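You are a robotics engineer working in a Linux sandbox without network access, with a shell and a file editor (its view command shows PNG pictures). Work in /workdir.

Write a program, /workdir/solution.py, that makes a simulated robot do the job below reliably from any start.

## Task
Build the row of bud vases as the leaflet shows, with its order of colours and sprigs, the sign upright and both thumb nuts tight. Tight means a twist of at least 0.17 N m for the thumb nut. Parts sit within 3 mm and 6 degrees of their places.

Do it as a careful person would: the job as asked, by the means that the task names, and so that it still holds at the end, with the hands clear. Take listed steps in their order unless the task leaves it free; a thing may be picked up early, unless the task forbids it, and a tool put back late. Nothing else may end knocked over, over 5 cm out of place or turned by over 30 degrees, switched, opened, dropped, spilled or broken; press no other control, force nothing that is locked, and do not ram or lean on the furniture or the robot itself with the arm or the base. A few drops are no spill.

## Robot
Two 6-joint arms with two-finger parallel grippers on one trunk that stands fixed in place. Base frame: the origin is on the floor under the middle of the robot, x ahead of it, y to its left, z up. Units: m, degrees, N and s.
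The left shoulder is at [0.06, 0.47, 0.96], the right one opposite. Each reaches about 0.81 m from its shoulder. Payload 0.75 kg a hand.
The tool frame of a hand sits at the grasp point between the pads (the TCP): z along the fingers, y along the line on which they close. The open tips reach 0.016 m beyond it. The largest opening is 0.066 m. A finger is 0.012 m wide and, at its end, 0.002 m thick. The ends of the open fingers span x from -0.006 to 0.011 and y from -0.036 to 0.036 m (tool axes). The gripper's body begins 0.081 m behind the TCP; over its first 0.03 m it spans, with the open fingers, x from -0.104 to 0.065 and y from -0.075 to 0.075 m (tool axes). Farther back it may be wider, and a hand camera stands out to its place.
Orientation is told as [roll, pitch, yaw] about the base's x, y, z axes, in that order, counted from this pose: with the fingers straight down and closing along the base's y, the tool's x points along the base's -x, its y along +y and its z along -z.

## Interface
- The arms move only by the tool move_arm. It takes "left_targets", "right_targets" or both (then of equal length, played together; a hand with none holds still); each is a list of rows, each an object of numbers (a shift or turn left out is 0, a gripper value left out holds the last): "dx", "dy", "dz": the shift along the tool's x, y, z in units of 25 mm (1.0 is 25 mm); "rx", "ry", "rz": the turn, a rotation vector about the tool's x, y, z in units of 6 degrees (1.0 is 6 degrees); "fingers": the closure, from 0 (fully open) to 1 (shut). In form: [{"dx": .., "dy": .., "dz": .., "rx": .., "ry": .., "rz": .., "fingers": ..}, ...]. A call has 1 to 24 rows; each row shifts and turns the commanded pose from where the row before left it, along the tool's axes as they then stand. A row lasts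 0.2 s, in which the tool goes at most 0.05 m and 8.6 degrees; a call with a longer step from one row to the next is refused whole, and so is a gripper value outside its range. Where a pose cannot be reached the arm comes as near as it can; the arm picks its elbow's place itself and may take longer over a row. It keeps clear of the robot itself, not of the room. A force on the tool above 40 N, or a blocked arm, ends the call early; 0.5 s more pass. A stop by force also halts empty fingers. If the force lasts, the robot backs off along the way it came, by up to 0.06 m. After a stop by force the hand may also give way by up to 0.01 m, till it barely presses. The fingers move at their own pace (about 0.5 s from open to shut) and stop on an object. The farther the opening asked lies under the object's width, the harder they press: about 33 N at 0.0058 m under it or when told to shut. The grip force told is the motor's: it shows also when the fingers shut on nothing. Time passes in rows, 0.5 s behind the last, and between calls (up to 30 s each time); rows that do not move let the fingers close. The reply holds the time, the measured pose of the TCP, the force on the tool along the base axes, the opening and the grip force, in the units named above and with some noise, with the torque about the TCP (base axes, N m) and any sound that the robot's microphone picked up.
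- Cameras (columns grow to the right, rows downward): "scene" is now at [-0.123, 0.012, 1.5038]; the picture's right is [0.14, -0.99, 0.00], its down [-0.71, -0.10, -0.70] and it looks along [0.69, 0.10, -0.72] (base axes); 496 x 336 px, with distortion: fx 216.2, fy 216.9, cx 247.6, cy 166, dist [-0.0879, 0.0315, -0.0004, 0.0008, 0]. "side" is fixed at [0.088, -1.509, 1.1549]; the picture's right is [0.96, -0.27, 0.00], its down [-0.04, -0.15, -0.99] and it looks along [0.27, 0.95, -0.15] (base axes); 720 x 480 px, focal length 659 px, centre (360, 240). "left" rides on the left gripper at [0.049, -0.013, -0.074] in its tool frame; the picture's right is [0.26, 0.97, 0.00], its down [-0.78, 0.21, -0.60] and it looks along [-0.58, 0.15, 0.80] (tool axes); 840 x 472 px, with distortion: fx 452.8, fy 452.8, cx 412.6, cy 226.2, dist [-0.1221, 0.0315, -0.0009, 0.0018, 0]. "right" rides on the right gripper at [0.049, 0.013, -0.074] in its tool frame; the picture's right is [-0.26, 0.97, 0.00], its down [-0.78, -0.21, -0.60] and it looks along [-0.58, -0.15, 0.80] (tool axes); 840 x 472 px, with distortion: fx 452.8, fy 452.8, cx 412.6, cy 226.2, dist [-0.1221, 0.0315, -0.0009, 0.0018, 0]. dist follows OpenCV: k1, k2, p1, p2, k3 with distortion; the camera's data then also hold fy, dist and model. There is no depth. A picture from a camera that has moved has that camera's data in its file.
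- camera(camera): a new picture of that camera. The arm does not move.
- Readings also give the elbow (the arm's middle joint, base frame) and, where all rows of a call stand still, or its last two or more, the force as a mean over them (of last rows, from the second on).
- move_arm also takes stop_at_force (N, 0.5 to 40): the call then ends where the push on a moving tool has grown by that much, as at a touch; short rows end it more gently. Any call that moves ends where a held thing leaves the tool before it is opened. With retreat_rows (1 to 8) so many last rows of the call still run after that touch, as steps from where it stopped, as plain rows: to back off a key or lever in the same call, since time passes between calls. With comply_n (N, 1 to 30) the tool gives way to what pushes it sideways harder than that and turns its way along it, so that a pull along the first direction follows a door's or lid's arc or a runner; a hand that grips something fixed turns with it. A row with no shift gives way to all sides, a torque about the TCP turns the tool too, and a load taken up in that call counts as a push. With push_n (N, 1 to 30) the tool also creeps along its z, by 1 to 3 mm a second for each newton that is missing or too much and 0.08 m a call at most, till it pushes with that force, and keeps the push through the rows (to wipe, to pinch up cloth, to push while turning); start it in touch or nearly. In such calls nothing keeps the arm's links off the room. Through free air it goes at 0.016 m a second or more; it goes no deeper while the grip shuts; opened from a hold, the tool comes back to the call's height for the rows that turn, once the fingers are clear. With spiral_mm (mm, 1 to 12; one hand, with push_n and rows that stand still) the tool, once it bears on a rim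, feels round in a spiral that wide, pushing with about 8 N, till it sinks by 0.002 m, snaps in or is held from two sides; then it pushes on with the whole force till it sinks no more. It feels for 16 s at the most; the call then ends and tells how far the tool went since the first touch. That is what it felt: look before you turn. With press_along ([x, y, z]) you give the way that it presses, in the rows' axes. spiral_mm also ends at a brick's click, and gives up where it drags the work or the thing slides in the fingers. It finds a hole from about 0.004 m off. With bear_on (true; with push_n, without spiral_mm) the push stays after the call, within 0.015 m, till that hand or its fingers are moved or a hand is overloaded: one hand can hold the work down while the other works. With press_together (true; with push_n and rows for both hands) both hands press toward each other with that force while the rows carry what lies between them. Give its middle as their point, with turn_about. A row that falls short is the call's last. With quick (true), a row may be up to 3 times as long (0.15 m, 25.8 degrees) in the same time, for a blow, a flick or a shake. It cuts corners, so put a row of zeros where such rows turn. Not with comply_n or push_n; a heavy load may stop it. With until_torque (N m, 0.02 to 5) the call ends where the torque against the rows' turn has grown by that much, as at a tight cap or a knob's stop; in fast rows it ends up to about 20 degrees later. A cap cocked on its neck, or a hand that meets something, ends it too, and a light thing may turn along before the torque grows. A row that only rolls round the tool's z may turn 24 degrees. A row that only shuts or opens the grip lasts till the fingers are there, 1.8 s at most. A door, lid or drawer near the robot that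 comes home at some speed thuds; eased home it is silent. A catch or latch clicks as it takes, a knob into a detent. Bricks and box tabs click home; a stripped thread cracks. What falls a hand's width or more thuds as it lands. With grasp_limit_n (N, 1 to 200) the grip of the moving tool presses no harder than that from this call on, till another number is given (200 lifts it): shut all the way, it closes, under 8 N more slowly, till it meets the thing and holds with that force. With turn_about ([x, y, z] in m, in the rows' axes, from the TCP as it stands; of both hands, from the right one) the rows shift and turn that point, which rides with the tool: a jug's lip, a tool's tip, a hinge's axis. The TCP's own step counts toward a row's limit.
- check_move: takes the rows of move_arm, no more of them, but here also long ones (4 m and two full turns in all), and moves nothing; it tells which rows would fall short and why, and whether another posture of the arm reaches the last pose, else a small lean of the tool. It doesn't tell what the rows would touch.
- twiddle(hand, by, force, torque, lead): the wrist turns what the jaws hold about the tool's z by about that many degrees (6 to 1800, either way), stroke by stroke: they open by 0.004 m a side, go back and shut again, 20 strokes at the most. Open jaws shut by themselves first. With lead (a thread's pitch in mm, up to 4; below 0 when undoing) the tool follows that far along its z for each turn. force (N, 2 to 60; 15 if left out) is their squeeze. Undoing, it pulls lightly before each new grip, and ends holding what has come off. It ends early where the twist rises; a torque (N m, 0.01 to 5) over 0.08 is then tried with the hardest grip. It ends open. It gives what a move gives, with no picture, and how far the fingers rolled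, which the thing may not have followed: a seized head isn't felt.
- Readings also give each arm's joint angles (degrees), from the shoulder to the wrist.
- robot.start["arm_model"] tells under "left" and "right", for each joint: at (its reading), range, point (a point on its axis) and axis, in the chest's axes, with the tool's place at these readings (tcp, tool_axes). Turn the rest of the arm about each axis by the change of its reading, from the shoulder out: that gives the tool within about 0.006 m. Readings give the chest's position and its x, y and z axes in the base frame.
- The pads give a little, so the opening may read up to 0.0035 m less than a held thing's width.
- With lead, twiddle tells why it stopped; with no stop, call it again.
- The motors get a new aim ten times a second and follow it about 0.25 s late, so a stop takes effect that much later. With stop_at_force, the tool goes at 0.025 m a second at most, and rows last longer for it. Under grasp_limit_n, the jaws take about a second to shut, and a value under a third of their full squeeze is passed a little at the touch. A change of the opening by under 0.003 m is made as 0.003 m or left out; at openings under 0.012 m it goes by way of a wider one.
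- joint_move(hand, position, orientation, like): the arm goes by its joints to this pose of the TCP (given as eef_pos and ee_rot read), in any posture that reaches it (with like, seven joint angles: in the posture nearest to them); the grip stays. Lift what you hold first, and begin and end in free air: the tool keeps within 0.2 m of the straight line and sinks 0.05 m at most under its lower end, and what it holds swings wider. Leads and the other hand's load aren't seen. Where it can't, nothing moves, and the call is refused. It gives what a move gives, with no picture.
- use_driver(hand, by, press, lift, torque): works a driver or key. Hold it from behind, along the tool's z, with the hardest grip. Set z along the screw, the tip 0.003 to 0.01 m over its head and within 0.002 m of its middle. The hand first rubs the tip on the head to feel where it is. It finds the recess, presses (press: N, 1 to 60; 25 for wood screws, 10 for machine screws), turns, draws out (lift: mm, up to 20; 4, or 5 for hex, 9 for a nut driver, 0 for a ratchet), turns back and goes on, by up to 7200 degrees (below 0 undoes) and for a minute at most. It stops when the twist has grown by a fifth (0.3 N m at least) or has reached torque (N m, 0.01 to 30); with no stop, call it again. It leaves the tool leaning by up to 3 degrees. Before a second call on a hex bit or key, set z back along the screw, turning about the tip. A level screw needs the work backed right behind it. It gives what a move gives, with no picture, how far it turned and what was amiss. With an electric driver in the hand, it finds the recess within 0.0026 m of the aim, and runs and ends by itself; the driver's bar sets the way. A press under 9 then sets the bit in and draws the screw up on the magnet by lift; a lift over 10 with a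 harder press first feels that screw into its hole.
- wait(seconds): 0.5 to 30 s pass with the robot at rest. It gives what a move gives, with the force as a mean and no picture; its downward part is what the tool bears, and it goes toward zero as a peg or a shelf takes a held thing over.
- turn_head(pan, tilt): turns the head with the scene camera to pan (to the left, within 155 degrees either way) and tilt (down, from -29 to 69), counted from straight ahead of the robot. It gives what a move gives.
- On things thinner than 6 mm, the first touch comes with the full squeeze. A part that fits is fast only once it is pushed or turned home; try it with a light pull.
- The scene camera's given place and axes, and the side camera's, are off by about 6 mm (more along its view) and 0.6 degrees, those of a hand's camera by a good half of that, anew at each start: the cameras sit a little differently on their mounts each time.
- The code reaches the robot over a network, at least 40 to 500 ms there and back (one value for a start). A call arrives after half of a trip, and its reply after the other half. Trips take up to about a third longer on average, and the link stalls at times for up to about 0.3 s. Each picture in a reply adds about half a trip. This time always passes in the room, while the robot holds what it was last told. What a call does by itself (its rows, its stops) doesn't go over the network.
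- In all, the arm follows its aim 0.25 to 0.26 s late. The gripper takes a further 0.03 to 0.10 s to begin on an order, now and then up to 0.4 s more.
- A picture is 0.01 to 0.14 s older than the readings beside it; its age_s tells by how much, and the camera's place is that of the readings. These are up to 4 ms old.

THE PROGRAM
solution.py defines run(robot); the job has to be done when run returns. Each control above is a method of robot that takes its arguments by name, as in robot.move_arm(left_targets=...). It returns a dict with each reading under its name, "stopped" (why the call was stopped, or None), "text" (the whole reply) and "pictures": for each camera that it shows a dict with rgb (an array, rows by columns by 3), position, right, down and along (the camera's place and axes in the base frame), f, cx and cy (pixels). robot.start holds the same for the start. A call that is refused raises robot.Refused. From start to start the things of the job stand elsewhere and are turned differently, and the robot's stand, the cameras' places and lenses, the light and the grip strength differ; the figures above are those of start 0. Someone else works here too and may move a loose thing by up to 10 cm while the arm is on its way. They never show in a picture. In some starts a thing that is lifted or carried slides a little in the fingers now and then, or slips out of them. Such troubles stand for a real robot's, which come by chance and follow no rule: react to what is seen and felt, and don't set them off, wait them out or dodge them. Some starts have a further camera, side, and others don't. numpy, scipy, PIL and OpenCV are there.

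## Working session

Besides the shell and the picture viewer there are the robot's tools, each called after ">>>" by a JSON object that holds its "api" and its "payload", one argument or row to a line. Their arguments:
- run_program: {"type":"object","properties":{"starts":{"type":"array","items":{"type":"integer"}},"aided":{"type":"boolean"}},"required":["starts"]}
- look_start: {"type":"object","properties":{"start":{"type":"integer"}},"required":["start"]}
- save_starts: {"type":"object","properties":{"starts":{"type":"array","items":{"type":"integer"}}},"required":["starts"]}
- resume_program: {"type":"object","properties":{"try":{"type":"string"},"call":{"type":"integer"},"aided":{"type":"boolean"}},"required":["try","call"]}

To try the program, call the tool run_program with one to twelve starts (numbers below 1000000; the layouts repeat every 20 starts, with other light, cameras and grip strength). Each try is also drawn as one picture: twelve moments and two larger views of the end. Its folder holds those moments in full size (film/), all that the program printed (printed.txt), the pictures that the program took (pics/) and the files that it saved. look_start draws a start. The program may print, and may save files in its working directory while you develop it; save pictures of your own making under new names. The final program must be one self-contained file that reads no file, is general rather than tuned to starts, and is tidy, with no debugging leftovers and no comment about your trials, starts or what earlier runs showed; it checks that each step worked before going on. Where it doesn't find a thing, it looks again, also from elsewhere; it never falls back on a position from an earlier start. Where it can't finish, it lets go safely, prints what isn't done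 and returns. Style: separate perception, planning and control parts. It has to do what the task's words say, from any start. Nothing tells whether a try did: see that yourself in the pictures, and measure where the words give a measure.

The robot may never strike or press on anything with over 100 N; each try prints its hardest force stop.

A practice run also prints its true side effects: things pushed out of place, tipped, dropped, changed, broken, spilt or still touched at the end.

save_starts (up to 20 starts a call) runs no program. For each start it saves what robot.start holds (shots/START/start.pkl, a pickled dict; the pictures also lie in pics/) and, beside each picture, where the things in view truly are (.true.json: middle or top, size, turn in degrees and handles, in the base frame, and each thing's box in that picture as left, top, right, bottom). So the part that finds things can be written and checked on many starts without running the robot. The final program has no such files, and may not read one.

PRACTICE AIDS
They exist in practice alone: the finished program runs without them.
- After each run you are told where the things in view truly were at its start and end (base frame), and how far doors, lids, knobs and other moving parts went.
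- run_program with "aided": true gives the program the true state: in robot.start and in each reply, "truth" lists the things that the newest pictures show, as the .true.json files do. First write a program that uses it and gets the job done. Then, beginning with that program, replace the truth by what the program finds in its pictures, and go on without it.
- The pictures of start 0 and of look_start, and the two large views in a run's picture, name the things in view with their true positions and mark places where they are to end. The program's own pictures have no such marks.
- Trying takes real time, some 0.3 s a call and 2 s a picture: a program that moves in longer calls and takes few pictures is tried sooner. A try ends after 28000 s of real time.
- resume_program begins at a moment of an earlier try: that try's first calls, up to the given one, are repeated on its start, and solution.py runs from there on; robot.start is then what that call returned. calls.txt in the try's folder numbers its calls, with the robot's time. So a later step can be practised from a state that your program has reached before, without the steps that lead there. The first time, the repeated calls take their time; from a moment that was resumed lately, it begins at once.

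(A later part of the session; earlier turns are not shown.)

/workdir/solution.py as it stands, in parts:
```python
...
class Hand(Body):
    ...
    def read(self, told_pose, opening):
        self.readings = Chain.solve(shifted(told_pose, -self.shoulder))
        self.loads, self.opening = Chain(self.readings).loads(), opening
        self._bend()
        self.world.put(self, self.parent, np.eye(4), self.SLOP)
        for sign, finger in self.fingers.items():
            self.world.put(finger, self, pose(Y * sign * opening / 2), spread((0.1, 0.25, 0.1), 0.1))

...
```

View /workdir/dev/e0.png

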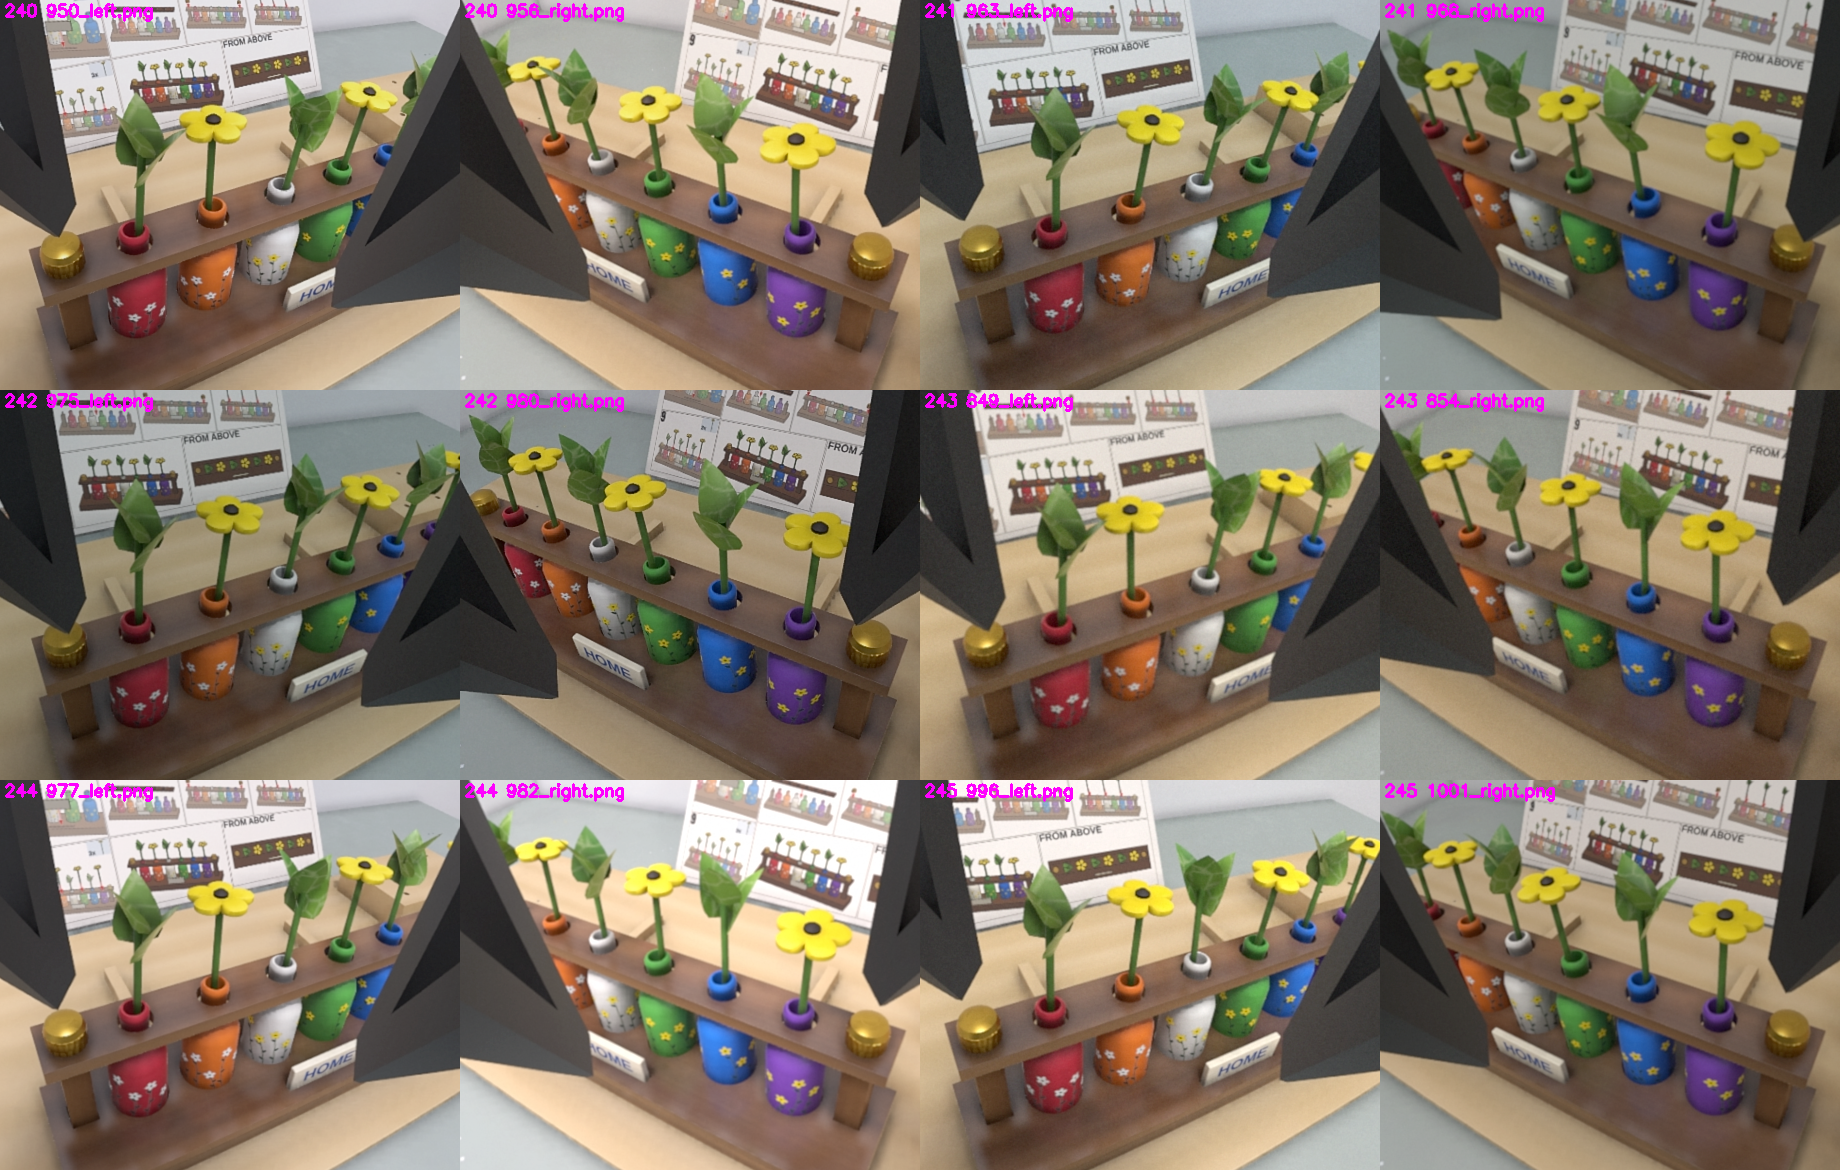

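View /workdir/dev/e1.png

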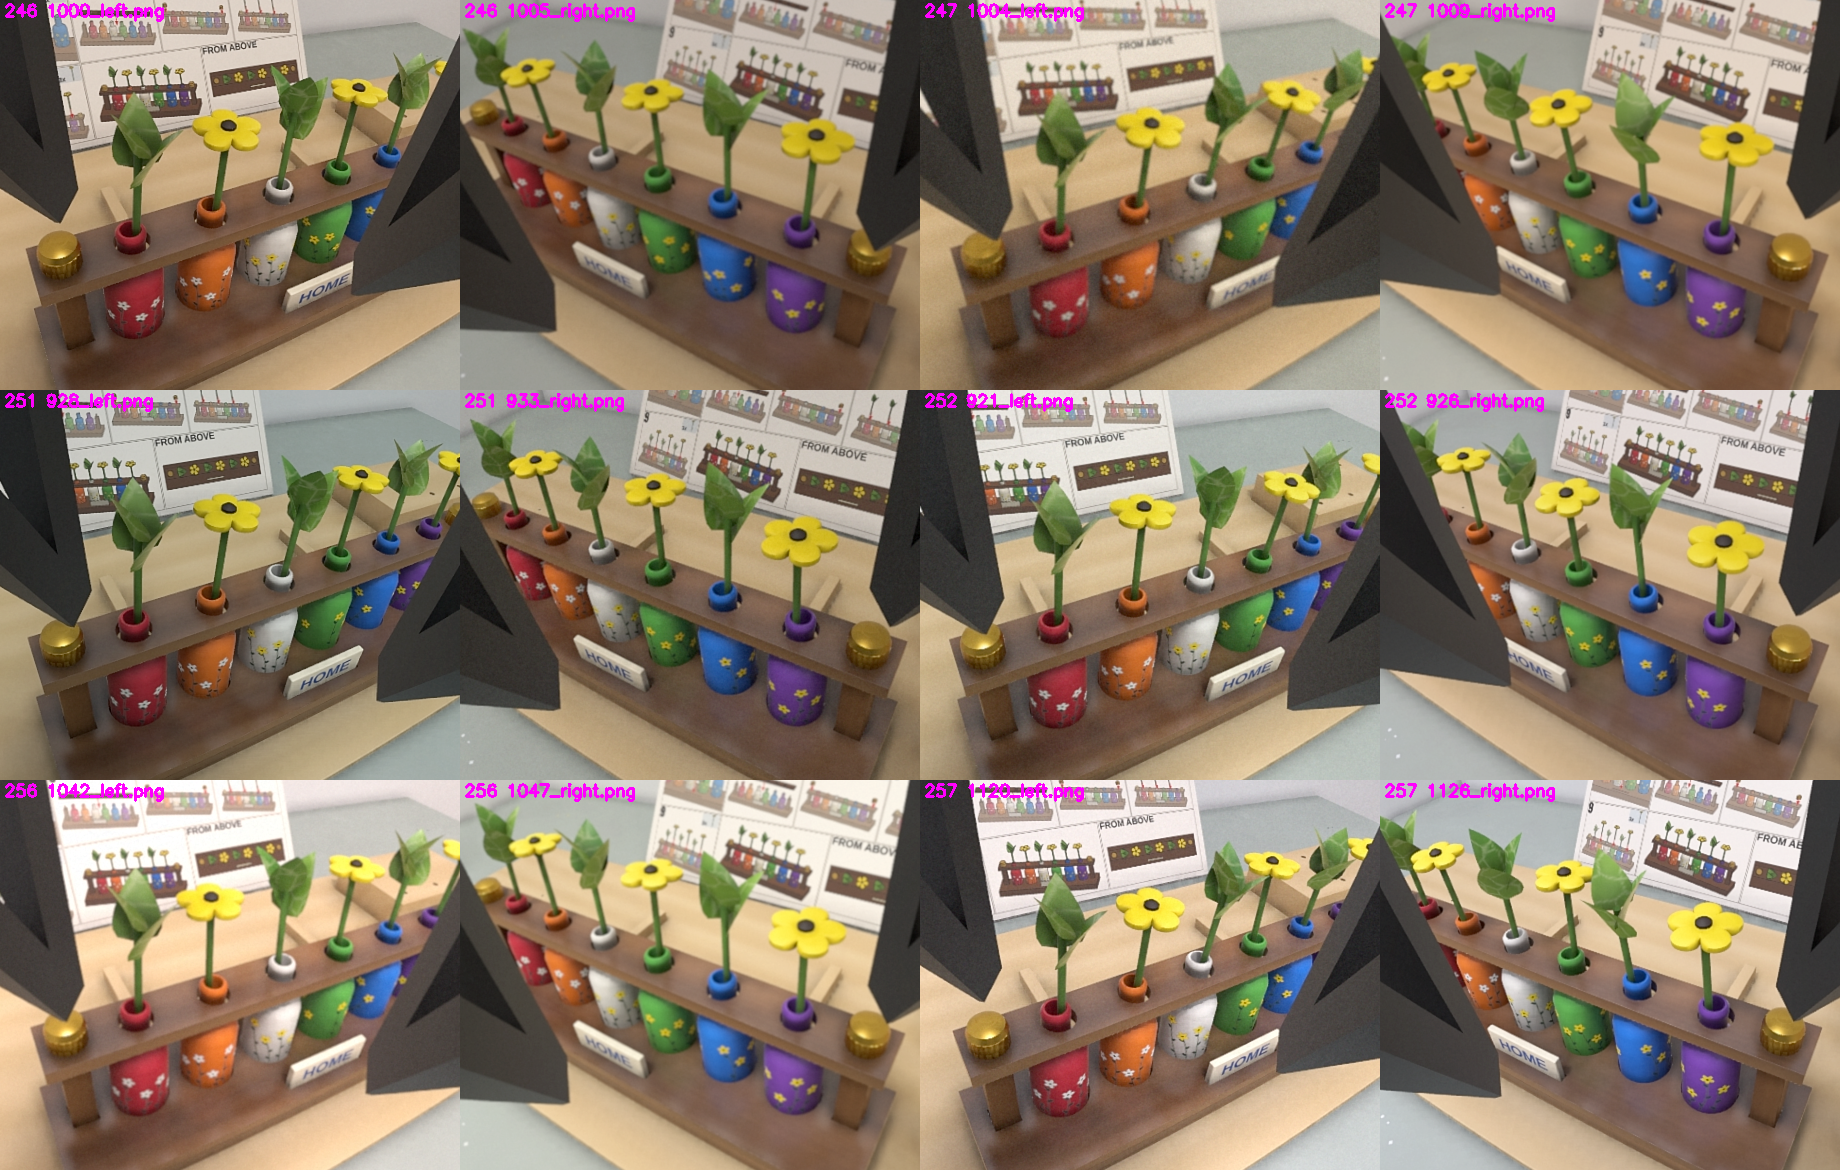

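```bash
cd /workdir; cat dev/ends.py; ls; ls -d */056* 2>/dev/null
```

```text
import glob,sys,cv2,numpy as np,os
run=sys.argv[1];tiles=[]
for d in sorted(glob.glob(f'/workdir/runs/{run}_start*')):
    P=sorted(glob.glob(d+'/pics/*.png'),key=lambda p:int(os.path.basename(p).split('_')[0]))[-2:]
    for p in P:
        im=cv2.imread(p)[::-1,::-1];x=(220 if 'left' in p else 160)
        im=((im[70:460,x:x+460]/255.)**.8*255).astype(np.uint8).copy()
        cv2.putText(im,d[-3:]+' '+os.path.basename(p),(4,16),0,.55,(255,0,255),2);tiles.append(im)
for k in range(0,len(tiles),12):
    T=tiles[k:k+12];T+=[T[0]*0]*(-len(T)%4)
    cv2.imwrite(f'/workdir/dev/e{k//12}.png',np.vstack([np.hstack(T[i:i+4]) for i in range(0,len(T),4)]))
dev
pics
runs
shots
solution.py
src
start0
runs/056_start240
runs/056_start241
runs/056_start242
runs/056_start243
runs/056_start244
runs/056_start245
runs/056_start246
runs/056_start247
runs/056_start251
runs/056_start252
runs/056_start256
runs/056_start257
```

```bash
cd /workdir && for d in runs/056_start*; do echo "== $d"; grep -iE "not seen|again|retry|slip|drop|lost|did not|twist|tight|done" $d/printed.txt | cut -c1-160; done
```

```text
== runs/056_start240
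start the right nut: not seen where expected: nut
a nut is tight: it took 0.26 N m
a nut is tight: it took 0.24 N m
done
== runs/056_start241
a nut is tight: it took 0.26 N m
a nut is tight: it took 0.24 N m
done
== runs/056_start242
start the right nut: not seen where expected: nut
a nut is tight: it took 0.26 N m
a nut is tight: it took 0.26 N m
done
== runs/056_start243
a nut is tight: it took 0.26 N m
a nut is tight: it took 0.26 N m
done
== runs/056_start244
start the left nut: not seen where expected: nut
a nut is tight: it took 0.24 N m
a nut is tight: it took 0.24 N m
done
== runs/056_start245
start the left nut: not seen where expected: nut
a nut is tight: it took 0.26 N m
a nut is tight: it took 0.26 N m
done
== runs/056_start246
start the right nut: not seen where expected: nut
a nut is tight: it took 0.24 N m
a nut is tight: it took 0.24 N m
done
== runs/056_start247
a nut is tight: it took 0.24 N m
a nut is tight: it took 0.26 N m
done
== runs/056_start251
a nut is tight: it took 0.24 N m
a nut is tight: it took 0.26 N m
done
== runs/056_start252
a nut is tight: it took 0.26 N m
a nut is tight: it took 0.26 N m
done
== runs/056_start256
start the left nut: not seen where expected: nut
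a nut is tight: it took 0.26 N m
a nut is tight: it took 0.22 N m
place the money plant sprig: not seen where expected: flower sprig
place the money plant sprig: not seen where expected: base
done
== runs/056_start257
place the green vase: the green vase did not enter its place
a nut is tight: it took 0.26 N m
a nut is tight: it took 0.2 N m
done
```

```bash
cd /workdir && python3 -c "import ast;ast.parse(open('solution.py').read());print('parses')"; grep -nE "^(import|from) " solution.py; echo ---; grep -nE "open\(|imread|imwrite|pickle|np\.load|np\.save|truth|\.json|debug|TODO" solution.py; echo ---; grep -niE "\b(start [0-9]+|trial|earlier run|run [0-9]{2,})\b" solution.py; echo ---; sed -n 1,40p solution.py; tail -50 solution.py
```

```text
parses
1:import itertools
2:from dataclasses import dataclass, replace
3:from functools import cache, partial
4:from operator import itemgetter
6:import cv2
7:import numpy as np
8:from scipy.spatial import ConvexHull
9:from scipy.spatial.transform import Rotation
---
---
---
import itertools
from dataclasses import dataclass, replace
from functools import cache, partial
from operator import itemgetter

import cv2
import numpy as np
from scipy.spatial import ConvexHull
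from scipy.spatial.transform import Rotation

# =====================================================================================
# Rigid-body helpers
# =====================================================================================

MM = 0.001
DEG = np.pi / 180
X, Y, Z = np.eye(3)
FINGERS_DOWN = np.diag([-1.0, 1.0, -1.0])


def unit(v):
    v = np.asarray(v, float)
    return v / np.maximum(np.linalg.norm(v, axis=-1, keepdims=True), 1e-12)


def length(v):
    return float(np.linalg.norm(v))


def rotation(vector):
    return cv2.Rodrigues(np.asarray(vector, float))[0]


def rotation_vector(matrix):
    return Rotation.from_matrix(matrix[:3, :3]).as_rotvec()


def wrap(angle, period=2 * np.pi):
    return (angle + period / 2) % period - period / 2

        yield "start the left nut", left.start
        yield "start the right nut", right.start
        yield "tighten the right nut", right.tighten
        yield "tighten the left nut", left.tighten
        yield from placing(*world.sprigs)
        yield "check the whole", self._inspect

    def _carry_out(self, text, action):
        self.scout.cleared.clear()
        for attempt in range(self.ATTEMPTS):
            try:
                if attempt:
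                    self.handler.recover()
                if self.world.tray.located:
                    self.scout.find_lost()
                action()
                return True
            except Setback as setback:
                print(f"{text}: {setback}")
        return False

    def _place(self, parts):
        """Places those of the parts that are not, or no longer, in their seats."""
        for part in parts:
            self.handler.place(part, self.seats[part])

    def _inspect(self):
        for y in (90, -90):
            target = self.world.base.at(0, y, 80)[:3, 3]
            view = self.scout.view(self.scout.nearest_hand(target), target, 0.3, 0, 15)
            for sprig in self.world.sprigs:
                view.follow_sprig(sprig)
            in_sight = {sprig for sprig in self.world.sprigs if view.evidence[sprig].samples >= 20}
            self.scout.require(view, *(in_sight - self.scout.cleared))
        astray = [part for part, seat in self.seats.items() if not seat.holds(part)]
        self._place([part for part in astray if part.kind in ("sign", "sprig")])
        if astray:
            raise Setback("out of place: " + ", ".join(part.name for part in astray))

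    def _stand_clear(self):
        emptying = [self.handler.recover, self.handler.put_back] * 3
        for action in emptying + [partial(self.scout.park, hand) for hand in self.scout.arms]:
            try:
                action()
            except Setback as setback:
                print(f"standing clear: {setback}")


def run(robot):
    Job(robot).run()
```

```bash
cd /workdir; cmp solution.py dev/snap/056_solution.py && echo final-intact
```

```text
final-intact
```

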